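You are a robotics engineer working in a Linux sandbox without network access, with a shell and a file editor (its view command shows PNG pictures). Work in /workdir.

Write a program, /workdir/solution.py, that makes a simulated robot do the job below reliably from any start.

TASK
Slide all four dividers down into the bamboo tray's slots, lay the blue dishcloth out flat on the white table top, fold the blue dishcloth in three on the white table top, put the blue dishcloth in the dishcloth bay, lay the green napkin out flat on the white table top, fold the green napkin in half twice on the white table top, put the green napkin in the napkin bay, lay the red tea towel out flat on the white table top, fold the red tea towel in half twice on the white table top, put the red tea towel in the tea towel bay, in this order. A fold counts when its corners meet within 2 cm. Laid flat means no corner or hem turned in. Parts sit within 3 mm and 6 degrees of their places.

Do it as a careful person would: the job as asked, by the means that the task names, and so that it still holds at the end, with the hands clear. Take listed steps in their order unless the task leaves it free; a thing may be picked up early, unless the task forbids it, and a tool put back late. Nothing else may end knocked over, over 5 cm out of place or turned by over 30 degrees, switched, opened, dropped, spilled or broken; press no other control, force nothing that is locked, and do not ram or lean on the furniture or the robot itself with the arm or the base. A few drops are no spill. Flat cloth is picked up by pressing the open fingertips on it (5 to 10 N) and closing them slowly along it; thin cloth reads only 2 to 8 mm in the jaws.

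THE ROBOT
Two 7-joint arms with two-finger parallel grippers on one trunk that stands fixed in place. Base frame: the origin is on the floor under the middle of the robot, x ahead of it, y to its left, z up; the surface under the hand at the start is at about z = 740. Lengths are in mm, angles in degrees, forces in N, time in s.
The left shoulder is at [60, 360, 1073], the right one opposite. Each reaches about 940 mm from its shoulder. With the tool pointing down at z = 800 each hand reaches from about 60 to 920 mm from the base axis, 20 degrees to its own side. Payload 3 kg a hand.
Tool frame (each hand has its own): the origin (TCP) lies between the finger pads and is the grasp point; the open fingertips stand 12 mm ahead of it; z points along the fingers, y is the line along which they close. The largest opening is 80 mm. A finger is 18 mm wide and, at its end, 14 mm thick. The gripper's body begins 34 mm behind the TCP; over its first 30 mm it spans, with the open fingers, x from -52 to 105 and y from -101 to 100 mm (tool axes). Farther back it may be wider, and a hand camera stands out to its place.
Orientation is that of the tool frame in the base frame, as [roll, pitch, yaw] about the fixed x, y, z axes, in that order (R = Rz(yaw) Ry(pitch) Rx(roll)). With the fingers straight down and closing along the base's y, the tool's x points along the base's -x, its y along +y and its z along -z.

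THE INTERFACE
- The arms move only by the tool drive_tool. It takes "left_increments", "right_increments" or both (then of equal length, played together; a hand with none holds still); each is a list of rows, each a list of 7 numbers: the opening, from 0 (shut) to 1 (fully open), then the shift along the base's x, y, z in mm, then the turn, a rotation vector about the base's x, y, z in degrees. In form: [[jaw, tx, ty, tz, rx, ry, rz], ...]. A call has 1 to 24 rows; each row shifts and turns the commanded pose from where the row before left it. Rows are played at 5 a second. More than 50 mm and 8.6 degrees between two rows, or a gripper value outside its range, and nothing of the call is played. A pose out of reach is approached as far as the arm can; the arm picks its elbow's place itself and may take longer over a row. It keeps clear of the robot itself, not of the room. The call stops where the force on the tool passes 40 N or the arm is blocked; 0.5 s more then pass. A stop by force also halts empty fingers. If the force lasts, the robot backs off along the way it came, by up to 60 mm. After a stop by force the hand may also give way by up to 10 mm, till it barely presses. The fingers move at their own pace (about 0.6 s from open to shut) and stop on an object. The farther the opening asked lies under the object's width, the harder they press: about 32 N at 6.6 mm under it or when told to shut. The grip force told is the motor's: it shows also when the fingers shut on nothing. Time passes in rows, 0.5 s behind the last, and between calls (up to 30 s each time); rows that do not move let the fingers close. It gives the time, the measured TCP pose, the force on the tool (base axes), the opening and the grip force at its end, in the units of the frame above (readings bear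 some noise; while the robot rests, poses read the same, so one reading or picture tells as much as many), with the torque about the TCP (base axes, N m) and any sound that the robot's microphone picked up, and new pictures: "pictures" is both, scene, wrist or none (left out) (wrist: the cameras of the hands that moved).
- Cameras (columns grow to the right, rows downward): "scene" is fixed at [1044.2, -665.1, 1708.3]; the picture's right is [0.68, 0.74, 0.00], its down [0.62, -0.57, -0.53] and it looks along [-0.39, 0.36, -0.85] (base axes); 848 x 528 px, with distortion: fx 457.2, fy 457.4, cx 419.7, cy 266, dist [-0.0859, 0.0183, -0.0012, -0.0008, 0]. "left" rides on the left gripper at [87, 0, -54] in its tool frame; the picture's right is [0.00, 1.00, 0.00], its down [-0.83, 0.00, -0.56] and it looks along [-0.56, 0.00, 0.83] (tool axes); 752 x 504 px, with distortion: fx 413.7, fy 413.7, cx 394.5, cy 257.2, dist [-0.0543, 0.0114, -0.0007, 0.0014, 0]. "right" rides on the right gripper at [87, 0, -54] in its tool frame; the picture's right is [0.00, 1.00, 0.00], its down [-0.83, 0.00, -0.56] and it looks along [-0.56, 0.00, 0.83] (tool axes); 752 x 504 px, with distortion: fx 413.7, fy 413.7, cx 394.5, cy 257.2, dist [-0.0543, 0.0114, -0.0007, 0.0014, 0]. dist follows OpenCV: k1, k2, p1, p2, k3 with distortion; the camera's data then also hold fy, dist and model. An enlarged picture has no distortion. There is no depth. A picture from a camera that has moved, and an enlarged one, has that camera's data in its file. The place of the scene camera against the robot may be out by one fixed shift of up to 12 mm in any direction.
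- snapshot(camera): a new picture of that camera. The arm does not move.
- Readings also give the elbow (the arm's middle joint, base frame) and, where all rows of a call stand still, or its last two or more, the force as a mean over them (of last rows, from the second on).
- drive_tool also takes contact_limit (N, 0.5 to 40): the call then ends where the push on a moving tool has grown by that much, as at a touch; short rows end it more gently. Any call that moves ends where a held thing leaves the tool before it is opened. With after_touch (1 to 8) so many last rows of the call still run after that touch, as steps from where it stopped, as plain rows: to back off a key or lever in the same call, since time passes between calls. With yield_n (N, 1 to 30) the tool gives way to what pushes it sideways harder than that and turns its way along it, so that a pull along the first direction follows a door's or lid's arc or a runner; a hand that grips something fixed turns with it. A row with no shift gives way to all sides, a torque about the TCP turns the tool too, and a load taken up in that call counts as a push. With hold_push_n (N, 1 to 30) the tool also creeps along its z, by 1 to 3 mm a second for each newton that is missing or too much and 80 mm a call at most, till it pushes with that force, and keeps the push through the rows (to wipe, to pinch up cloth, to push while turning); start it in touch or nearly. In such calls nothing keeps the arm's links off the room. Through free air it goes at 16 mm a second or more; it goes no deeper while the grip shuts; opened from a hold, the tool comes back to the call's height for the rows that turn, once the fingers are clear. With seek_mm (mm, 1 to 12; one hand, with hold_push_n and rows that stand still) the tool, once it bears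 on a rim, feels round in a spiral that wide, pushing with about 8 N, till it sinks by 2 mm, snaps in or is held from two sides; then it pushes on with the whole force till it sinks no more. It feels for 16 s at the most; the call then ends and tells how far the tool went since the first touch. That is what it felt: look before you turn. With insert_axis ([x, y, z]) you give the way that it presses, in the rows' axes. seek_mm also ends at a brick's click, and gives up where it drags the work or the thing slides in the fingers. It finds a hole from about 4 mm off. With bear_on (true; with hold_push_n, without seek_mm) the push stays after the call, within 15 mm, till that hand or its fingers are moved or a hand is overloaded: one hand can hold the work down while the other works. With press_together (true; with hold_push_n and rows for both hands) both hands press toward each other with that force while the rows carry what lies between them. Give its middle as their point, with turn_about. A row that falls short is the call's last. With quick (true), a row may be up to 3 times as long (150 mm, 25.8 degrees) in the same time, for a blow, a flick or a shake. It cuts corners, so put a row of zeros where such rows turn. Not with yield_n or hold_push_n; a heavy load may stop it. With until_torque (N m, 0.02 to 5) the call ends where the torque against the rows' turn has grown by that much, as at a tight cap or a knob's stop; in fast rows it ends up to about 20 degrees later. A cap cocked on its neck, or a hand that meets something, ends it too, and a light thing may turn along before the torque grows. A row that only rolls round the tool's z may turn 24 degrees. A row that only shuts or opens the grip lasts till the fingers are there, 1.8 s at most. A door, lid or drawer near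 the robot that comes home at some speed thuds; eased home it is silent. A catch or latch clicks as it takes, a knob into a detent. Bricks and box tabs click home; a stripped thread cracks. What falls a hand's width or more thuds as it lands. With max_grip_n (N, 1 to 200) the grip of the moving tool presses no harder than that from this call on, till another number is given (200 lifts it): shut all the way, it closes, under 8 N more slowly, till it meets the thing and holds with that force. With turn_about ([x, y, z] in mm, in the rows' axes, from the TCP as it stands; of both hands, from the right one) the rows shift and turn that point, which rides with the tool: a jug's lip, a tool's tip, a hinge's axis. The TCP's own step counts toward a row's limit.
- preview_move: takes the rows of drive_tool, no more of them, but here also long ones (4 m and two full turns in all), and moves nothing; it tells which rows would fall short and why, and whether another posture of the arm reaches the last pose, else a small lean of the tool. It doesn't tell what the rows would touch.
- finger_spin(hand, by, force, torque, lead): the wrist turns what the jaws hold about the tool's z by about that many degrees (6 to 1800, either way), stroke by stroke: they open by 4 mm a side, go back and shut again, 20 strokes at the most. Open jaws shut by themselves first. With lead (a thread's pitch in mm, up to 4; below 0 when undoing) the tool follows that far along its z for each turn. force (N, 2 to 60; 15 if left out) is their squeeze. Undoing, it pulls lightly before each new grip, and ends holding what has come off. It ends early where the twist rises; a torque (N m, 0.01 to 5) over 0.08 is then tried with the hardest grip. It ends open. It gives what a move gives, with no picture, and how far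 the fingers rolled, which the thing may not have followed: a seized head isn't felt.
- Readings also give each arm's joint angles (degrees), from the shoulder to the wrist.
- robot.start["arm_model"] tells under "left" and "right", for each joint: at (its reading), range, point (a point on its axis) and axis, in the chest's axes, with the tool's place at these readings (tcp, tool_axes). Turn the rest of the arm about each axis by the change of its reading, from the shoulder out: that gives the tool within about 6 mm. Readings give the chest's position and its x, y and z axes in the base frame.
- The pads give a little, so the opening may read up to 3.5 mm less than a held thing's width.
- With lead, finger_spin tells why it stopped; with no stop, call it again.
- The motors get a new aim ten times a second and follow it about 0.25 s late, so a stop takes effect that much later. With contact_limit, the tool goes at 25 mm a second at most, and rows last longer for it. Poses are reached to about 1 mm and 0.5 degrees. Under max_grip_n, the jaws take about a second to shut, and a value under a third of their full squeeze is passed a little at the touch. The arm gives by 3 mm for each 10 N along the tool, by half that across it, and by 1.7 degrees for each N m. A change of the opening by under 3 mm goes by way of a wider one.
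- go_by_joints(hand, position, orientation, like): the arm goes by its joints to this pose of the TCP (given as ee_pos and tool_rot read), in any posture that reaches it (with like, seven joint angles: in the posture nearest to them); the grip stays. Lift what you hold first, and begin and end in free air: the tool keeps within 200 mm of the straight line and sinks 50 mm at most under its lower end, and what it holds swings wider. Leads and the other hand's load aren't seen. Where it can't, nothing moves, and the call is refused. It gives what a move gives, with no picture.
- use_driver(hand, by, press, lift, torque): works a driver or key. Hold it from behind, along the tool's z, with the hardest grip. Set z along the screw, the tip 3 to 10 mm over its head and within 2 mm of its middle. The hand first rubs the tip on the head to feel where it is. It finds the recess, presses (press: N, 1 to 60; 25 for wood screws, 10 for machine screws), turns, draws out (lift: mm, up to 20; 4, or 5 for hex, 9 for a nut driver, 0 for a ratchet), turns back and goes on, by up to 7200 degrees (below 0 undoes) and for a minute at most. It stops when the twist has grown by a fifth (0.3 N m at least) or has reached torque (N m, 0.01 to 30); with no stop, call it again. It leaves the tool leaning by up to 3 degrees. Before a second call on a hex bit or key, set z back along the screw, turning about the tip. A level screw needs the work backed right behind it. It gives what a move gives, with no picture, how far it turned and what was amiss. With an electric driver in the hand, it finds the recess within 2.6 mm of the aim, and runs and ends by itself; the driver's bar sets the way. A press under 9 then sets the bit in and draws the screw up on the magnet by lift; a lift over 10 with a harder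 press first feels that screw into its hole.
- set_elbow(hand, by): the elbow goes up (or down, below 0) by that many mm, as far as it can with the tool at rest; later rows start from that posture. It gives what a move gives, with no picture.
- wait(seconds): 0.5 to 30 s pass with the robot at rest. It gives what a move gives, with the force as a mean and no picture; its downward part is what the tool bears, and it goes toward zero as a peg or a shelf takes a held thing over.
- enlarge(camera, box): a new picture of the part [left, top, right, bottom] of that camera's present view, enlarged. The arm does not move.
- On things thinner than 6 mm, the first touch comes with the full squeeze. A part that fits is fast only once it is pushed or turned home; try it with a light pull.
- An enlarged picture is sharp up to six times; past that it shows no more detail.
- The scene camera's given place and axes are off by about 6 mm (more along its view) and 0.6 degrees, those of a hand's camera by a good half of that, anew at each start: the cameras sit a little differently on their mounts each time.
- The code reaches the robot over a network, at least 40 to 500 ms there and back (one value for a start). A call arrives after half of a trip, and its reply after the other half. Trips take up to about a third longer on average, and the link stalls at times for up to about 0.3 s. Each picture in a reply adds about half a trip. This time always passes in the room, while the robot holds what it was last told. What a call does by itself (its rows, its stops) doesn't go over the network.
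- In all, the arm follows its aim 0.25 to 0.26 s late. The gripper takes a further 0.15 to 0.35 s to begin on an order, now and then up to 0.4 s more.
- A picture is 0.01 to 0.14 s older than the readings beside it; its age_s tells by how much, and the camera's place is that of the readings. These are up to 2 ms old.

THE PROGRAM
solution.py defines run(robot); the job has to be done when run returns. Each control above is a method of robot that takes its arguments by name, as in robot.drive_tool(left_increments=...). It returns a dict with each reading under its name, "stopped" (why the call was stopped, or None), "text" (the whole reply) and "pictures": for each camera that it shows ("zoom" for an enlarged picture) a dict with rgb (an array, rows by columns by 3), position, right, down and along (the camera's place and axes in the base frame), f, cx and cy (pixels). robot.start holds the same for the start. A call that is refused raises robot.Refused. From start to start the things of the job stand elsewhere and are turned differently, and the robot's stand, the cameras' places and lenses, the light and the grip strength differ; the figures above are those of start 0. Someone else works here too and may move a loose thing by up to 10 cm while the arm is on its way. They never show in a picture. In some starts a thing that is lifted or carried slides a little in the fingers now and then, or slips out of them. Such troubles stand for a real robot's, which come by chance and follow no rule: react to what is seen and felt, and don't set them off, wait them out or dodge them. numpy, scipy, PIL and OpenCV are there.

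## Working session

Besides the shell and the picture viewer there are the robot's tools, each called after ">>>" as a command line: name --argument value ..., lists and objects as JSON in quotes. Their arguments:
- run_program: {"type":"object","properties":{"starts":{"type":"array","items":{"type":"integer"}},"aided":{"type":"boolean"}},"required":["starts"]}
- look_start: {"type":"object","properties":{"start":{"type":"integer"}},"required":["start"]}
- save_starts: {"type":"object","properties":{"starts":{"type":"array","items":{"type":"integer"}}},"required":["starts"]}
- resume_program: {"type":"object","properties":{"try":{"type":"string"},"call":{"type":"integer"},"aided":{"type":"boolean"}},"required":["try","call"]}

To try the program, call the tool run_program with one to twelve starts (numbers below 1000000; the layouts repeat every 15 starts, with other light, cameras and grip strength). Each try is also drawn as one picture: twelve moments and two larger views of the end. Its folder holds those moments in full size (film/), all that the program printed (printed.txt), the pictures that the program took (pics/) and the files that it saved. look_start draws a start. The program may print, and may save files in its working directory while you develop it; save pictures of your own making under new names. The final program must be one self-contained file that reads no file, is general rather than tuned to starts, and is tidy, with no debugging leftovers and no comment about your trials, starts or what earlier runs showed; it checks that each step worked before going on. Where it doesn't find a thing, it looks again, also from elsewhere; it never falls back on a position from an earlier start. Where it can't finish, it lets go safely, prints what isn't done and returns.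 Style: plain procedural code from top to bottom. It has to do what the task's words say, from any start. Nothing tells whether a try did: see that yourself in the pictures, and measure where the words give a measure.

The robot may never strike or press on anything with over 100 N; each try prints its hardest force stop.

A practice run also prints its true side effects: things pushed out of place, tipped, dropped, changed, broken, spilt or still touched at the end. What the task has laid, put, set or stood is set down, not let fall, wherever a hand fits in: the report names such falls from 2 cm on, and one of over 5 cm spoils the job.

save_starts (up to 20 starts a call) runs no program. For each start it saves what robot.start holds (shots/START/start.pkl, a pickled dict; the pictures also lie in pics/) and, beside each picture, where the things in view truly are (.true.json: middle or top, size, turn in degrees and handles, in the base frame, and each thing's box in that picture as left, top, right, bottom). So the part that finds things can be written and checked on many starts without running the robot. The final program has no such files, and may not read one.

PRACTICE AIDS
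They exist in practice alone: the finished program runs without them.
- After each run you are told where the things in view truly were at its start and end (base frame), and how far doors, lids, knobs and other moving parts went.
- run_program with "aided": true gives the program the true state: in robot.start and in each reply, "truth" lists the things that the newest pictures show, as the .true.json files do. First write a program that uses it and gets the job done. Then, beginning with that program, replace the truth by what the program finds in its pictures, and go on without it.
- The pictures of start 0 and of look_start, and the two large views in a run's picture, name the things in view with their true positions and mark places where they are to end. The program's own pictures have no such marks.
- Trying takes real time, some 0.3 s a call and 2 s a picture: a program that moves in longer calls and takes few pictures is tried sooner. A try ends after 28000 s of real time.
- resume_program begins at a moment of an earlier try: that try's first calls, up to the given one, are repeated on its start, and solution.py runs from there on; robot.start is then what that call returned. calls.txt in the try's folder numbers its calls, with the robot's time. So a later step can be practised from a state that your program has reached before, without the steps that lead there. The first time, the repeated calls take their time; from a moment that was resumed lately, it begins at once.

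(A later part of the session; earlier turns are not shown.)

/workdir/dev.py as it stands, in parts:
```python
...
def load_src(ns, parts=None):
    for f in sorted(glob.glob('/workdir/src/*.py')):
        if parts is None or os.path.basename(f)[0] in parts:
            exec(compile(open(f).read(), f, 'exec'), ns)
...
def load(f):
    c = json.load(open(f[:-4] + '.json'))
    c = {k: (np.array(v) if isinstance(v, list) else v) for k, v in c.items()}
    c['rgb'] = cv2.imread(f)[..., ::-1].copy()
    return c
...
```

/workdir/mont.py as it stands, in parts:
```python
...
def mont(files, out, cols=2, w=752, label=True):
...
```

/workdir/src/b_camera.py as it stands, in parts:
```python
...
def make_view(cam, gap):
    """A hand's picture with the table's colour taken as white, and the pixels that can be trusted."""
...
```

```bash
cd /workdir && cat src/d_dividers.py; cat dev.py solution.py mont.py fake.py show.sh
```

```text
# ---------------------------------------------------------------- putting the dividers in

GRIP_HEIGHT = 36.0
CARRY_HEIGHT = TABLE + TRAY_RIM + GRIP_HEIGHT + 22


def survey():
    """Find the table's edge and the tray, and learn how the right camera sits on its mount."""
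    views, pose = [], None
    for target, tilt in (((700, -480), 24), ((620, -300), 0), ((620, -650), 0)):
        if pose is None:
            views.append(look("right", target, 500, 0, park("left"), tilts=(tilt,)))
            state["edge"] = table_edge(views)
            pose = None if state["edge"] is None else search_tray(views)
    for _ in range(3):
        if pose is None:
            return False
        views = [look("right", pose[:2] + [20, 0], 420, 170),
                 look("right", pose[:2] + [0, 20], 420, 90),
                 look("right", pose[:2] + [-100, 20], 300, 50, tilts=(34,)),
                 look("right", pose[:2] + [-110, 0], 380, 0, tilts=(20,))]
        pose = search_tray(views[1:2])
        if pose is not None:
            pose = fit_outline(views[1:2], TRAY, pose, (16, 6))[0]
            pose, points, mount = fit_outline(views, TRAY, pose, (14, 8, 4, 2), calibrate=True)
            views = [remounted(v, mount) for v in views]
            if all(len(fit_outline([v], TRAY, pose, (2,), free=[])[1]) > 30 for v in views):
                break
    else:
        return False
    state["mount"]["right"] = mount
    state["edge"] = table_edge(views) or state["edge"]
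    state["tray"] = pose
    labels = [placed(pose, [[(side * x + dx, y, TRAY_FLOOR) for y in range(-44, 45, 2)]
                            for x in BAYS.values() for dx in (-5, 0, 5)]) for side in (1, -1)]
    lettering = [np.abs(np.diff(sample(views[1]["logs"], project(views[1], p))[..., 0], 2)).mean() for p in labels]
    state["way round"] = 1 if lettering[0] > lettering[1] else -1
    print("calibrated", pose, len(points), mount, lettering, state["edge"])
    return True


def locate_tray():
    """Measure the tray's pose anew; gives the picture, or None where the tray isn't found."""
    for height, yaw in ((420, 90), (480, 150), (500, 30)):
        view = look("right", state["tray"][:2] + [0, 20], height, yaw)
        pose, points, _ = fit_outline([view], tray_shape(), state["tray"], (10, 4, 2))
        if not tray_is_pinned(points):
            pose = search_tray([view])
            if pose is None:
                continue
            pose, points, _ = fit_outline([view], tray_shape(), pose, (24, 10, 4, 2))
        if tray_is_pinned(points):
            state["tray"] = pose
            print("tray", pose[[0, 1, 3]], len(points))
            return view
    return None


def slot_place(n, tray=None):
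    return placed(state["tray"] if tray is None else tray, [slot_offset(n), 0, 0])


def holds(hand, width):
    return abs(opening(hand) - width) < 4


def let_go_of_wood(hand="right", gap=28):
    go(way(hand, jaw=gap), way(hand, at(aim(hand)[0], max(aim(hand)[0][2], CARRY_HEIGHT) + 10), speed=200))


def slide_tray(goal):
    """Slide the tray over the table to a pose, by the seated divider that is best in reach."""
    def ease(n):
        ends = [slot_place(n, pose) + (TRAY_RIM + 30) * UP for pose in (state["tray"], goal)]
        return min(0, *[reach_margin("right", p, DOWN) for p in ends]) - abs(slot_offset(n)) / 50

    n = max(state["filled"], key=ease)
    grip, R = slot_place(n) + (TRAY_FLOOR + GRIP_HEIGHT - 4) * UP, tool(state["tray"][3] + 90)
    go(way("right", at(grip, CARRY_HEIGHT), R, 36, speed=450))
    if not go(way("right", grip + 25 * UP), way("right", grip, speed=60))["stopped"]:
        go(way("right", jaw=0))
        if holds("right", DIVIDER_THICKNESS):
            go(way("right", at(slot_place(n, goal), grip[2]), tool(goal[3] + 90), speed=110))
            state["tray"] = goal.copy()
    let_go_of_wood()


def finger_room(p, R, gap, others):
    """How far the open fingers stay from the tray and from the other dividers."""
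    points = [(x, side * (gap / 2 + y), z) for x in (-9, 9) for side in (-1, 1)
              for y, z in ((0, 12), (7, 12), (14, 12), (7, 4), (14, 4), (14, -4), (19, -11), (24, -18), (12, -18), (30, -28))]
    things = [(tray_shape(), state["tray"])] + [(DIVIDER, other) for other in others]
    return min(distance_to(shape, pose, p + np.array(points) @ R.T).min() for shape, pose in things)


def free_spot(views, others):
    """The pose in which a divider could stand clear of everything, where both hands reach it."""
    box = (state["edge"] + 15, 800, state["tray"][1] + 100, state["tray"][1] + 700)
    grid = plane_grid(box, TABLE + 20, 5.0)
    free = (table_map(views, box, TABLE, 5.0, lambda logs: is_table(logs) | is_walnut(logs)) > 0.4) & ~inside_tray(grid, 5)
    for other in others:
        free &= distance_to(DIVIDER, other, grid) > 3
    room = 5 * ndimage.distance_transform_edt(np.pad(ndimage.binary_closing(free, iterations=1), 1))[1:-1, 1:-1]
    far = np.maximum(np.linalg.norm(grid[..., :2] + [0, 55] - SHOULDER["left"][:2], axis=-1) - 740, 0)
    best = (-np.inf, None)
    for yaw in range(60, 121, 3):
        line = np.zeros((61, 61), bool)
        line[tuple(np.int32(np.outer(heading(yaw)[:2], np.arange(-30, 31)) + 30.5))] = True
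        score = np.minimum(ndimage.minimum_filter(room, footprint=line, mode="constant"), 55) - far / 3 - abs(yaw - 90) / 8
        if score.max() > best[0]:
            best = (score.max(), np.r_[grid.reshape(-1, 3)[score.argmax()], yaw, 0, 0])
    return best[1]


def stand_divider_down(hand, spot, R):
    """Stand the held divider on the table with the fingers over this spot, pressed level, and let go."""
    height = max(aim(hand)[0][2], CARRY_HEIGHT + 20)
    go(way(hand, at(aim(hand)[0], height), speed=120), way(hand, at(spot, height), R, speed=200))
    if holds(hand, DIVIDER_THICKNESS):
        go(way(hand, at(spot, TABLE + 75), speed=120))
        go(way(hand, at(spot, TABLE + 14), speed=25), contact_limit=8)
    let_go_of_wood(hand, 24)


def fetch_divider(pose):
    """Draw a divider that stands beyond upright reach nearer, with the hand leaning out to it."""
    yaw = pose[3] % 180
    choices = [(lean, along) for lean in range(0, 23, 2) for along in sorted(range(-120, 121, 20), key=abs)]
    choices.sort(key=lambda c: c[0] + abs(c[1]) / 12)
    margins = [reach_margin("right", placed(pose, [along, 0, 13]), tool(yaw, lean, yaw - 90)) for lean, along in choices]
    lean, along = choices[int(np.argmax(np.minimum(margins, 1)))]
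    grip, R = placed(pose, [along, 0, 13]), tool(yaw, lean, yaw - 90)
    print("fetch", pose[[0, 1, 3]], lean, along)
    go(way("right", grip - 80 * R[:, 2] - 15 * heading(yaw - 90), R, 44, speed=450))
    if not go(way("right", grip - 25 * R[:, 2]), way("right", grip, speed=100))["stopped"]:
        go(way("right", jaw=0))
        if holds("right", DIVIDER_THICKNESS):
            nearer = grip + [min(720 - pose[0], -60), 10, 1]
            go(way("right", grip + [-25, 0, 2], speed=80), way("right", nearer, tool(yaw), speed=120))
            go(way("right", nearer - 10 * UP, speed=25), contact_limit=4)
    let_go_of_wood(gap=36)


def pick_divider(pose):
    """Measure a standing divider from right above, and lift it by its middle. Gives its pose, or None."""
    view = look("right", pose, 390, pose[3] % 180)
    near = standing_dividers([view], (pose[0] - 150, pose[0] + 150, pose[1] - 250, pose[1] + 250))
    near.sort(key=lambda p: distance_to(DIVIDER, p, pose[:3]))
    if not near or np.linalg.norm(near[0][:2] - pose[:2]) > 40:
        return None
    pose, points, _ = fit_outline([view], DIVIDER, near[0], (3, 2))
    print("pick", pose[[0, 1, 3]], len(points), (points[:, 1] > 5).sum(), (points[:, 1] < -5).sum(), (points[:, 0] > 149).sum(), (points[:, 0] < -149).sum())
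    if min((points[:, 1] > 5).sum(), (points[:, 1] < -5).sum()) < 5 or (np.abs(points[:, 0]) > 149).sum() < 3:
        return None
    grip, R = at(pose, TABLE + GRIP_HEIGHT), tool(pose[3] % 180)
    gap = next((gap for gap in (34, 28, 23) if finger_room(grip, R, gap, near[1:]) > 5), 19)
    go(way("right", grip + 100 * UP, R, 60, speed=450), pictures="wrist")
    again, points, _ = fit_outline([view_of("right")], DIVIDER, pose, (10, 4))
    if len(points) < 12 or np.linalg.norm(again[:2] - pose[:2]) > 7:
        print("   again", again - pose, len(points))
        return None
    go(way("right", grip + 22 * UP, jaw=gap), way("right", rows=1))
    if not go(way("right", grip + 12 * UP), way("right", grip, speed=60))["stopped"]:
        go(way("right", jaw=0))
        if holds("right", DIVIDER_THICKNESS):
            state["off middle"] = (position("right") - pose[:3]) @ heading(pose[3] % 180)
            go(way("right", at(grip, CARRY_HEIGHT), speed=150))
            return pose
    let_go_of_wood(gap=gap)
    return None


def insert_divider(n):
    """Slide the held divider into slot n.

    It is rolled so that one lower edge dips between the ribs, shifted along itself till both ends are
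    inside the walls, shifted across till it meets the ribs, and then stood upright and pushed down."""
    yaw = state["tray"][3]
    across, along = heading(yaw), heading(yaw + 90)
    upright = tool(yaw + 90)
    low_edge = upright.T @ (-6 * across - GRIP_HEIGHT * UP)
    middle = slot_place(n) + state["off middle"] * along

    def rolled(edge, roll, **pace):
        R = turn(across, -1.0) @ tool(yaw + 90, roll, yaw)
        return way("right", edge - R @ low_edge, R, **pace)

    edge = middle - 3 * across - 3 * along + (TRAY_RIM + 5) * UP
    if holds("right", DIVIDER_THICKNESS):
        go(way("right", at(middle, CARRY_HEIGHT), upright, speed=220), rolled(edge + 6 * UP, 15), rolled(edge, 15))
    if not holds("right", DIVIDER_THICKNESS):
        return False
    z0 = position("right")[2]
    go(rolled(edge, 15, rows=7), rolled(edge + 7 * along, 15, rows=6), rolled(edge + 2.5 * along, 15, rows=4),
       rolled(edge + 2.5 * along - 11 * across, 15, rows=7), hold_push_n=3)
    z1 = position("right")[2]
    edge = aim("right")[0] + aim("right")[1] @ low_edge
    go(*[rolled(edge, roll) for roll in (12, 9, 6, 3, 0)], hold_push_n=3)
    z2 = position("right")[2]
    seat = TABLE + TRAY_FLOOR + GRIP_HEIGHT
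    if holds("right", DIVIDER_THICKNESS):
        go(way("right", at(aim("right")[0] + 0.5 * across, seat - 6), upright, speed=25), contact_limit=8)
    print("insert", n, np.round([z1 - z0, z2 - z0, position("right")[2] - seat], 1), (position("right") - middle)[:2], opening("right"))
    if not holds("right", DIVIDER_THICKNESS) or position("right")[2] > seat + 3:
        return False
    go(way("right", at(middle, seat), speed=25))
    let_go_of_wood()
    return True


def turn_divider_over(spot):
    """Pass a divider that the right hand holds flat to the left one, which stands it on its edge."""
    giving, taking = tool(180, 45, 90), tool(0, 45, -90)
    p = np.array([700.0, state["tray"][1] + TRAY_WIDTH + 70, 880.0])
    grip = p + [-110, 0, 0] + 6 * giving[:, 2] - 10 * taking[:, 2]
    go(way("right", at(p, 900), tool(135), speed=200), both(way("right", p, giving), way("left", grip - 130 * taking[:, 2], taking, 64)))
    if holds("right", DIVIDER_HEIGHT):
        go(way("left", grip, speed=100))
        go(way("left", jaw=0))
    print("handover", opening("left"), opening("right"), state["reply"]["left_force"])
    go(way("right", jaw=75), way("right", p - 80 * giving[:, 2], speed=150), way("right", p + [-60, -230, 130], tool(110), speed=400))
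    if holds("left", DIVIDER_THICKNESS):
        go(way("left", R=tool(0)))
        stand_divider_down("left", spot[:3] + (110 - state["off middle"]) * heading(spot[3]), tool(spot[3] - 180))
    go(way("left", at(aim("left")[0], 950), jaw=80, speed=400), park("left"))


def rescue_divider(views, standing):
    """Find a divider that lies or leans somewhere, and stand it on the table. Gives whether one was moved."""
    y = state["tray"][1]
    views = views + [look("right", (x, y + 40), 430, 90) for x in (500, 640, 800)]
    strays = stray_dividers(views, (250, 1100, y - 260, y + 700), standing)
    print("strays", np.round(strays, 1).tolist())
    if not strays:
        return False
    pose, yaw = strays[0], strays[0][3] % 180
    close = [look("right", pose[:3] + side * heading(yaw + 90), 380, yaw) for side in (120, 0)]
    guesses = [pose, pose + [0, 0, 0, 0, 0, 90]] + stray_dividers(close, (pose[0] - 180, pose[0] + 180, pose[1] - 220, pose[1] + 220), standing)[:1]
    strays = best_dividers(close + views, guesses, (8, 4, 2), ANYHOW, 0.5, standing)
    print("closer", np.round(strays, 1).tolist())
    if not strays:
        return False
    pose, yaw = strays[0], strays[0][3] % 180
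    axis = axes_of(pose)[:, 0] * -np.sign(axes_of(pose)[:, 0] @ heading(yaw))
    sine, cosine = np.abs(heading(pose[5])[1::-1])
    width, height = 12 * cosine + 41 * sine, 41 * cosine + 12 * sine
    flat, R, choices = width > height, tool(yaw), []
    for along in range(-15, 91, 15) if flat else range(-75, 76, 15):
        p = pose[:3] + along * axis + (height / 2 - 6) * UP
        p[2] = max(p[2], TABLE + FINGERTIP + 1.5 + TRAY_FLOOR * inside_tray(p, 35))
        for play in (22, 15, 9):
            room = min(finger_room(p, R, width + play, standing), play / 2, reach_margin("right", p, R) + 15)
            choices.append((room - abs(along - 55 * flat) / 30, room, along, width + play, p))
    _, room, along, gap, grip = max(choices, key=lambda c: c[0])
    print("rescue", flat, room, along, gap, grip)
    if room < 1:
        return False
    spot = free_spot(views, standing)
    print("spot", spot)
    go(way("right", grip + 70 * UP, R, gap, speed=450), way("right", grip + 30 * UP))
    go(way("right", grip, speed=25), contact_limit=10)
    go(way("right", jaw=0))
    state["off middle"] = along
    print("gripped", opening("right"), position("right") - grip)
    if opening("right") > 8:
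        go(way("right", at(grip, max(grip[2] + 40, CARRY_HEIGHT) + 45), speed=100))
    if holds("right", DIVIDER_HEIGHT):
        turn_divider_over(spot)
    elif opening("right") > 8:
        stand_divider_down("right", spot[:3] - along * heading(spot[3]), tool(spot[3]))
    else:
        let_go_of_wood()
    return True


def put_in_dividers():
    """Fill the four slots, nearest first; the tray is drawn nearer for a slot beyond reach, and put back."""
    filled, waiting, doubt, home = state["filled"], [], False, state["tray"].copy()
    for _ in range(30):
        if len(filled) == 4:
            break
        if not waiting:
            y = state["tray"][1] + TRAY_WIDTH / 2 + 210
            views = [look("right", (x, y), 430, 90, tilts=(12, 24, 34)) for x in (540, 760)]
            waiting = standing_dividers(views, (0, 1100, y - 320, y + 420), 1.6 if doubt else 0.8)
            print("loose", np.round(waiting, 1)[:, [0, 1, 3]].tolist() if waiting else [])
            doubt = False
            if len(waiting) + len(filled) < 4 and locate_tray() is not None and rescue_divider(views, waiting):
                waiting = []
            if not waiting:
                continue
        waiting.sort(key=lambda p: reach_margin("right", p[:3], DOWN))
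        pose = waiting.pop()
        if reach_margin("right", at(pose, TABLE + GRIP_HEIGHT + 100), DOWN) < 8:
            fetch_divider(pose)
            waiting = []
            continue
        n = min((k for k in range(4) if k not in filled), key=lambda k: slot_place(k)[0])
        short = next(d for d in range(0, 600, 5) if reach_margin("right", at(slot_place(n), CARRY_HEIGHT) - [d, 0, 0], DOWN) > -3)
        if short and filled and locate_tray() is not None:
            slide_tray(state["tray"] - [short + 10, 0, 0, 0, 0, 0])
        if locate_tray() is None:
            break
        pose = pick_divider(pose)
        if pose is not None and insert_divider(n):
            filled.append(n)
            continue
        waiting, doubt = [], True
        if holds("right", DIVIDER_THICKNESS):
            stand_divider_down("right", pose, tool(pose[3] % 180))
        else:
            go(way("right", at(aim("right")[0], CARRY_HEIGHT + 60)))
    for _ in range(3):
        if locate_tray() is None or not filled or np.abs(state["tray"] - home).max() < 8 and abs(state["tray"][3] - home[3]) < 3:
            break
        slide_tray(home)
    return len(filled) == 4


def calibrate_left_camera():
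    """Learn how the left camera sits on its mount, from the tray, whose pose is known."""
    x, y = state["tray"][:2]
    go(way("right", [330, -620, 1100], tool(60), speed=450))
    views = []
    for eye, yaw, tilt in (((x - 130, y + 380, 1060), -90, 34), ((x - 270, y + 300, 1100), -45, 34),
                           ((x - 110, y + 400, 1150), -110, 25)):
        go(way("left", *camera_pose(eye, yaw, tilt), 80, speed=450), pictures="wrist")
        views.append(view_of("left"))
    _, points, state["mount"]["left"] = fit_outline(views, tray_shape(), state["tray"], (14, 8, 4, 2), [], True)
    print("left", len(points), state["mount"]["left"])
"""Development helpers: loads the source parts into one namespace and logs the calls."""
import glob, time, json, os, pickle
import numpy as np, cv2
def load_src(ns, parts=None):
    for f in sorted(glob.glob('/workdir/src/*.py')):
        if parts is None or os.path.basename(f)[0] in parts:
            exec(compile(open(f).read(), f, 'exec'), ns)
class Logged:
    def __init__(s, robot):
        s.r = robot; s.start = robot.start; s.Refused = robot.Refused; s.t0 = time.time(); s.n = 0
        s.log = open('calls.log', 'w'); s.truth = robot.start.get('truth')
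    def __getattr__(s, name):
        def call(**kw):
            r = getattr(s.r, name)(**kw); s.n += 1
            if r.get('truth'): s.truth = r['truth']
            opts = {k: v for k, v in kw.items() if 'increments' not in k}
            hs = [h for h in ('left', 'right') if h + '_increments' in kw]
            nrows = len(kw[hs[0] + '_increments']) if hs else 0
            line = '%d real %.0f sim %s %s rows %d %s' % (s.n, time.time() - s.t0, r.get('time'), name, nrows, opts)
            for h in hs:
                line += ' | %s %s %s f %s w %s' % (h[0], r[h + '_ee_pos'], r[h + '_tool_rot'], r.get(h + '_mean force', r[h + '_force']), r[h + '_grip_width'])
            if hs:
                tail = r['text'].split('chest axes')[-1].split('\n', 1)
                if len(tail) > 1: line += ' || ' + tail[1].replace('\n', ' / ')[:170]
            s.log.write(line + '\n'); s.log.flush()
            return r
        return call
def things(truth, name): return [t for t in truth if t['name'] == name]
def load(f):
    c = json.load(open(f[:-4] + '.json'))
    c = {k: (np.array(v) if isinstance(v, list) else v) for k, v in c.items()}
    c['rgb'] = cv2.imread(f)[..., ::-1].copy()
    return c
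def top(ns, cam, box, z=742, step=1.0, grid=True):
    im = ns['sample'](cam['rgb'], ns['project'](cam, ns['plane_grid'](box, z, step)))[..., ::-1].copy()
    if grid:
        for x in range(int(np.ceil(box[0] / 50) * 50), int(box[1]), 50):
            r = int((x - box[0]) / step); cv2.putText(im, str(x), (0, r + 4), 0, 0.35, (0, 0, 255), 1)
            for y in range(int(np.ceil(box[2] / 50) * 50), int(box[3]), 50):
                c = int((y - box[2]) / step); cv2.drawMarker(im, (c, r), (0, 0, 0), cv2.MARKER_CROSS, 3)
        for y in range(int(np.ceil(box[2] / 50) * 50), int(box[3]), 50):
            cv2.putText(im, str(y), (int((y - box[2]) / step) - 10, 10), 0, 0.35, (0, 0, 255), 1)
    return im
def quiet(ns):
    """Send the program's prints to notes.txt."""
    import builtins
    f = open('notes.txt', 'w'); np.set_printoptions(precision=2, suppress=True, linewidth=200)
    def p(*a):
        r = ns['state'].get('robot'); builtins.print('[%s]' % getattr(r, 'n', ''), *a, file=f, flush=True)
    ns['print'] = p; cv2.setNumThreads(1)
import sys, time
sys.path.insert(0, '/workdir')
import dev
dev.load_src(globals(), 'abcd'); dev.quiet(globals())
real_insert = insert_divider
def insert_divider(n):
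    rng = state['rng']
    if state['drops'] and n == state['drops'][0]:
        state['drops'].pop(0)
        t = rng.choice([0.1, 0.35, 0.6, 0.85, 1.0]); roll = rng.choice([0, -15, 15, 35]) if n else rng.choice([0, 20])
        p = aim('right')[0] * (1 - t) + t * at(slot_place(n), CARRY_HEIGHT) + [rng.uniform(0, 15), 0, 10]
        print('TEST DROP', t, roll)
        go(way('right', p, tool(90 + rng.uniform(-8, 8), roll, 0)))
        go(way('right', jaw=30), way('right', rows=3))
        return False
    return real_insert(n)
def run(robot):
    robot = dev.Logged(robot); begin(robot)
    state['rng'] = np.random.default_rng(int(robot.start['pictures']['scene']['rgb'].sum()))
    state['drops'] = [int(state['rng'].integers(0, 3))]
    survey()
    print('done', put_in_dividers(), time.process_time())
    calibrate_left_camera()
    look('left', (600, 200), 420, -90)
    look('left', (750, 300), 420, -180)
import sys, cv2, numpy as np
def mont(files, out, cols=2, w=752, label=True):
    ims=[]
    for f in files:
        im=cv2.imread(f) if isinstance(f,str) else f
        h=int(round(im.shape[0]*w/im.shape[1]))
        im=cv2.resize(im,(w,h),interpolation=cv2.INTER_AREA)
        if label and isinstance(f,str): cv2.putText(im,f.split('/')[-1][:-4],(4,14),0,0.5,(0,255,255),1)
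        ims.append(im)
    H=max(i.shape[0] for i in ims)
    ims=[cv2.copyMakeBorder(i,0,H-i.shape[0],0,0,0) for i in ims]
    while len(ims)%cols: ims.append(np.zeros_like(ims[0]))
    cv2.imwrite(out,np.vstack([np.hstack(ims[k:k+cols]) for k in range(0,len(ims),cols)]))
if __name__=='__main__':
    mont(sys.argv[3:], 'tmp/m.png', int(sys.argv[1]), int(sys.argv[2]))
"""A stand-in robot that replays a run's pictures by nearest camera place: catches crashes before a real run."""
import glob, json, pickle, sys, numpy as np, dev
from scipy.spatial.transform import Rotation
class Fake:
    class Refused(Exception): pass
    def __init__(s, folder, start, width=lambda s, h: 12):
        s.start = pickle.load(open(f'/workdir/shots/{start % 15}/start.pkl', 'rb')); s.r = dict(s.start); s.width = width
        s.files = {h: sorted(glob.glob(f'{folder}/pics/*_{h}.png')) for h in ('left', 'right')}
        s.meta = {h: [json.load(open(f[:-4] + '.json')) for f in s.files[h]] for h in s.files}
    def drive_tool(s, pictures=None, **kw):
        r = dict(s.r); r['pictures'] = {}; r['stopped'] = None; r['text'] = ''
        for h in ('left', 'right'):
            rows = kw.get(h + '_increments')
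            if not rows: continue
            assert len(rows) <= 24
            p = np.array(r[h + '_ee_pos']); R = Rotation.from_euler('xyz', r[h + '_tool_rot'], degrees=True)
            k = 3 if kw.get('quick') else 1
            for row in rows:
                assert np.linalg.norm(row[1:4]) <= 50 * k + 1e-6 and np.linalg.norm(row[4:]) <= 8.6 * k, row
                p = p + row[1:4]; R = Rotation.from_rotvec(row[4:], degrees=True) * R
            r[h + '_ee_pos'] = p.round(1).tolist(); r[h + '_tool_rot'] = R.as_euler('xyz', degrees=True).round(1).tolist()
            r[h + '_grip_width'] = max(80 * rows[-1][0], s.width(s, h))
            if pictures:
                eye = p + R.apply([87, 0, -54]); right = R.apply([0, 1, 0])
                i = int(np.argmin([np.linalg.norm(eye - m['position']) + 300 * np.linalg.norm(right - m['right']) for m in s.meta[h]]))
                r['pictures'][h] = dev.load(s.files[h][i])
        s.r = r
        return r
if __name__ == '__main__':
    import os
    ns = {}; exec(open('/workdir/solution.py').read().replace('dev.quiet(globals())', 'np.set_printoptions(precision=1, suppress=True, linewidth=200)'), ns)
    f = Fake(os.path.abspath(sys.argv[1]), int(sys.argv[1].split('start')[-1])); os.chdir('/workdir/tmp'); ns['run'](f)
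#!/bin/bash
# show.sh RUN [width] [lines]
for d in runs/$1_start*; do echo "== ${d##*start}"; cut -c1-${2:-150} $d/notes.txt | head -${3:-60}; done
```

View /workdir/start0/pics/000_scene.png

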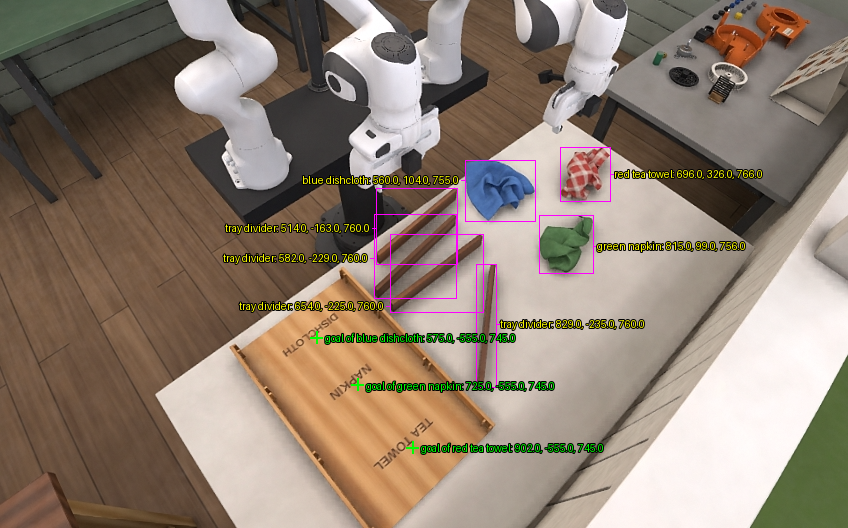

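```bash
cd /workdir && cat exp.py | head -80; ls runs; ls runs/009_start33 runs/009_start33/pics | head -80; cat shots/0/pics/*scene.true.json | head -c 4000
```

```text
def shot(camera, name):
    r = state['robot'].snapshot(camera=camera); c = r['pictures'][camera]
    return c
def zoom_at(camera, cam, P, half):
    u, v = project(cam, P); H, W = cam['rgb'].shape[:2]
    u = np.clip(u, half*1.5, W-half*1.5); v = np.clip(v, half, H-half)
    return state['robot'].enlarge(camera=camera, box=[int(u-half*1.5), int(v-half), int(u+half*1.5), int(v+half)])['pictures']['zoom']
def pinch(targets, w=30, push=7, pictures=None, close_rows=6):
    hs = list(targets)
    go(both(*[way(h, at(p, 800), R, w, speed=400) for h, (p, R) in targets.items()]))
    go(both(*[way(h, at(p, 762)) for h, (p, R) in targets.items()]))
    go(both(*[way(h, rows=5) for h in hs]), hold_push_n=push, pictures=pictures)
    go(both(*[way(h, jaw=0, rows=close_rows) for h in hs]), both(*[way(h, rows=2) for h in hs]), hold_push_n=push, pictures=pictures)
    print('pinch', [(h, position(h), opening(h)) for h in hs])
PARK = {'left': ([450, 450, 1000], tool(-90)), 'right': ([450, -450, 1000], tool(90))}
def park(h): return way(h, *PARK[h], speed=400)
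002_start0
003_start0
003_start5
004_start0
004_start5
005_start0
005_start1
005_start11
005_start13
005_start14
005_start4
005_start5
005_start9
006_start1
007_start15
007_start16
007_start17
007_start18
007_start19
007_start21
007_start22
007_start23
007_start25
007_start26
007_start27
007_start28
008_start16
008_start17
008_start18
008_start21
008_start23
008_start26
008_start27
008_start29
008_start30
008_start31
009_start32
009_start33
009_start34
009_start35
009_start36
009_start37
009_start38
009_start39
009_start41
009_start42
009_start43
009_start44
runs/009_start33:
calls.log
calls.txt
film
film.png
notes.txt
pics
printed.txt
solution.py

runs/009_start33/pics:
000_left.json
000_left.png
000_right.json
000_right.png
000_scene.json
000_scene.png
001_left.json
001_left.png
001_right.json
001_right.png
002_right.json
002_right.png
004_right.json
004_right.png
005_right.json
005_right.png
006_right.json
006_right.png
008_right.json
008_right.png
009_right.json
009_right.png
011_right.json
011_right.png
012_right.json
012_right.png
014_right.json
014_right.png
015_right.json
015_right.png
016_right.json
016_right.png
018_right.json
018_right.png
019_right.json
019_right.png
034_right.json
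034_right.png
035_right.json
035_right.png
037_right.json
037_right.png
046_right.json
046_right.png
047_right.json
047_right.png
049_right.json
049_right.png
050_right.json
050_right.png
051_right.json
051_right.png
053_right.json
053_right.png
054_right.json
054_right.png
056_right.json
056_right.png
068_right.json
068_right.png
069_right.json
069_right.png
070_right.json
070_right.png
072_right.json
072_right.png
073_right.json
073_right.png
074_right.json
{"time_s": 0.0, "things": [{"name": "tray divider", "centre": [514.0, -163.0, 760.0], "size": [299.0, 12.0, 41.0], "yaw": -85.0, "tilt": 0, "foot_top_z": [740.0, 781.0], "box": [376, 188, 457, 264]}, {"name": "tray divider", "centre": [582.0, -229.0, 760.0], "size": [299.0, 12.0, 41.0], "yaw": -83.0, "tilt": 0, "foot_top_z": [740.0, 781.0], "box": [374, 214, 456, 298]}, {"name": "tray divider", "centre": [654.0, -225.0, 760.0], "size": [299.0, 12.0, 41.0], "yaw": -91.0, "tilt": 0, "foot_top_z": [740.0, 781.0], "box": [390, 234, 483, 312]}, {"name": "tray divider", "centre": [829.0, -235.0, 760.0], "size": [299.0, 12.0, 41.0], "yaw": 128.0, "tilt": 0, "foot_top_z": [740.0, 781.0], "box": [476, 264, 496, 387]}, {"name": "blue dishcloth", "centre": [560.0, 104.0, 755.0], "corners": [[468.0, 154.0, 746.0], [438.0, 94.0, 754.0], [620.0, -4.0, 743.0], [635.0, 171.0, 744.0]], "top_z": 790.0, "box": [465, 160, 535, 221]}, {"name": "white table top", "top": [820.0, -200.0, 740.0], "size": [1380.0, 700.0], "yaw": -90.0}, {"name": "dishcloth bay", "top": [575.0, -555.0, 745.0], "size": [296.0, 115.0], "yaw": -90.0}, {"name": "green napkin", "centre": [815.0, 99.0, 756.0], "corners": [[817.0, 207.0, 741.0], [777.0, 195.0, 745.0], [791.0, 15.0, 749.0], [865.0, 24.0, 744.0]], "top_z": 788.0, "box": [539, 215, 593, 273]}, {"name":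 "napkin bay", "top": [725.0, -555.0, 745.0], "size": [296.0, 161.0], "yaw": -90.0}, {"name": "red tea towel", "centre": [696.0, 326.0, 766.0], "corners": [[695.0, 447.0, 741.0], [637.0, 371.0, 741.0], [693.0, 222.0, 753.0], [754.0, 259.0, 743.0]], "top_z": 810.0, "box": [560, 147, 610, 201]}, {"name": "tea towel bay", "top": [902.0, -555.0, 745.0], "size": [296.0, 168.0], "yaw": -90.0}]}
```

```bash
cd /workdir && for d in runs/009_start3[2-7]; do ls $d/pics/*_left.png | tail -1; done > tmp/l.txt; python3 mont.py 2 752 $(cat tmp/l.txt)
```

```text
(no output)
```

View /workdir/tmp/m.png

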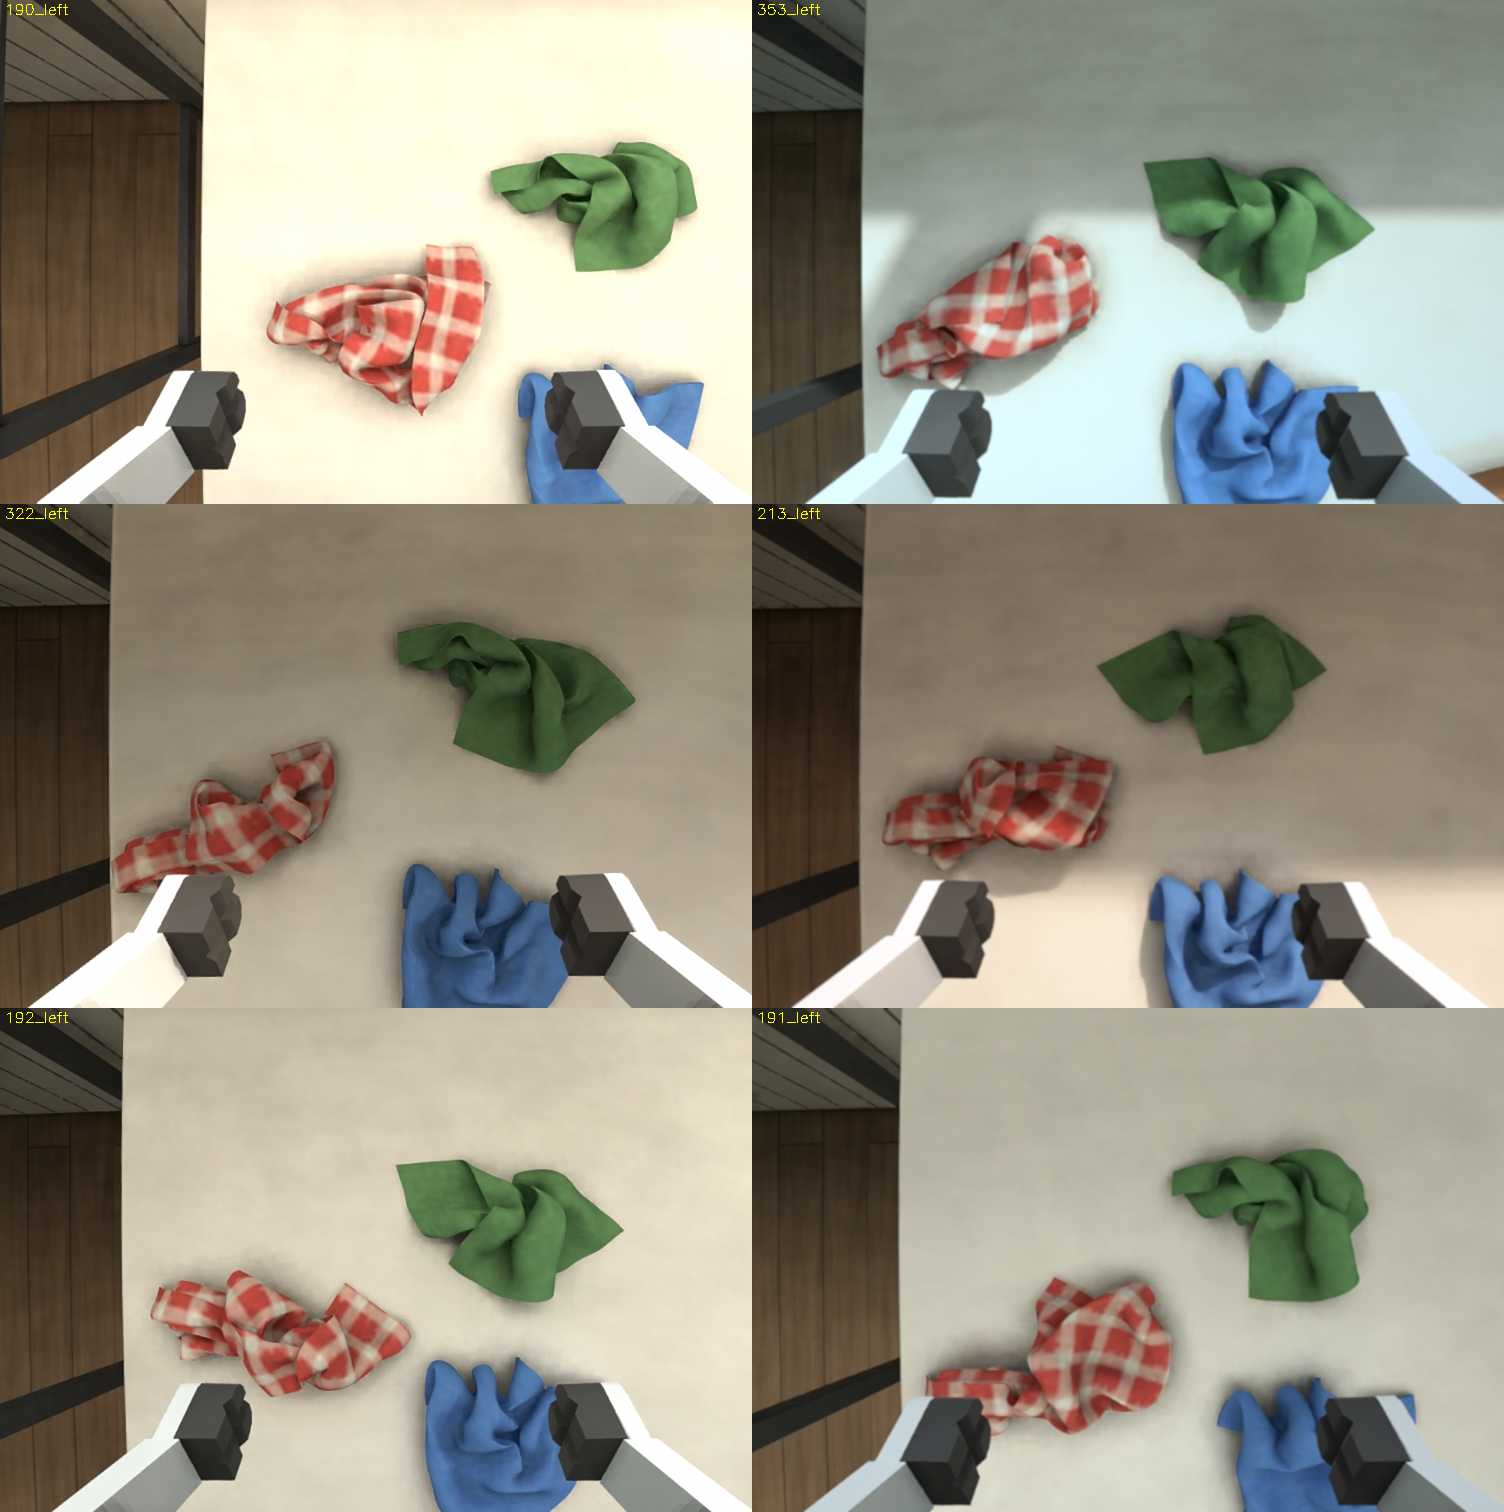

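```bash
cd /workdir && cat > t4.py <<'EOF'
import sys, glob, dev, mont, cv2, numpy as np
ns = {}; dev.load_src(ns, 'abcd'); globals().update(ns)
ims=[]
for d in sorted(glob.glob('runs/00[79]_start*'))[:24]:
    fs = sorted(glob.glob(d+'/pics/*_left.png'))
    if len(fs) < 5: continue
    v = make_view(dev.load(fs[-1]), 80)
    L = v['logs']
    r = L[...,0]-L[...,1]; y = L[...,1]-L[...,2]
    im = np.dstack([np.clip(128-y*200,0,255), np.clip(128-r*300,0,255)*0+np.clip(128+y*200,0,255), np.clip(128+r*300,0,255)]).astype(np.uint8)
    a = np.clip(r*400+40,0,255).astype(np.uint8)
    ims.append(np.hstack([v['rgb'][180:480,60:500,::-1], cv2.applyColorMap(a, cv2.COLORMAP_JET)[180:480,60:500]]))
print(len(ims))
mont.mont(ims[:12], 'tmp/m.png', 2, 880)
EOF
python3 t4.py; python3 - <<'EOF'
import pickle, numpy as np
for s in range(15):
    st=pickle.load(open(f'/workdir/shots/{s}/start.pkl','rb')); c=st['pictures']['scene']
    print(s, np.round(c['position']), np.round(c['along'],2), c['f'], c['rgb'].shape, st['pictures']['left']['f'])
EOF
```

```text
24
0 [1044. -665. 1708.] [-0.39  0.36 -0.85] 457.2 (528, 848, 3) 413.7
1 [ 883.  630. 1482.] [-0.26 -0.7  -0.66] 474.9 (528, 848, 3) 413.7
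2 [1363. -373. 1590.] [-0.67  0.14 -0.73] 625.2 (528, 848, 3) 413.7
3 [ 956. -816. 1543.] [-0.34  0.63 -0.7 ] 492.0 (528, 848, 3) 413.7
4 [ 903. -902. 1455.] [-0.26  0.69 -0.68] 460.6 (528, 848, 3) 413.7
5 [1310. -525. 1527.] [-0.63  0.35 -0.7 ] 563.1 (528, 848, 3) 413.7
6 [1321. -192. 1660.] [-0.64  0.08 -0.77] 633.6 (528, 848, 3) 413.7
7 [1331. -528. 1544.] [-0.64  0.3  -0.71] 561.4 (528, 848, 3) 413.7
8 [1118. -528. 1742.] [-0.4   0.25 -0.88] 577.0 (528, 848, 3) 413.7
9 [1293. -612. 2022.] [-0.43  0.31 -0.85] 658.5 (528, 848, 3) 413.7
10 [ 1133. -1042.  1746.] [-0.38  0.61 -0.69] 610.5 (528, 848, 3) 413.7
11 [1218. -498. 1698.] [-0.51  0.31 -0.8 ] 538.3 (528, 848, 3) 413.7
12 [ 860.  622. 1517.] [-0.24 -0.68 -0.69] 463.8 (528, 848, 3) 413.7
13 [1243. -465. 1630.] [-0.57  0.3  -0.76] 511.3 (528, 848, 3) 413.7
14 [1054. -623. 1663.] [-0.39  0.39 -0.83] 488.2 (528, 848, 3) 413.7
```

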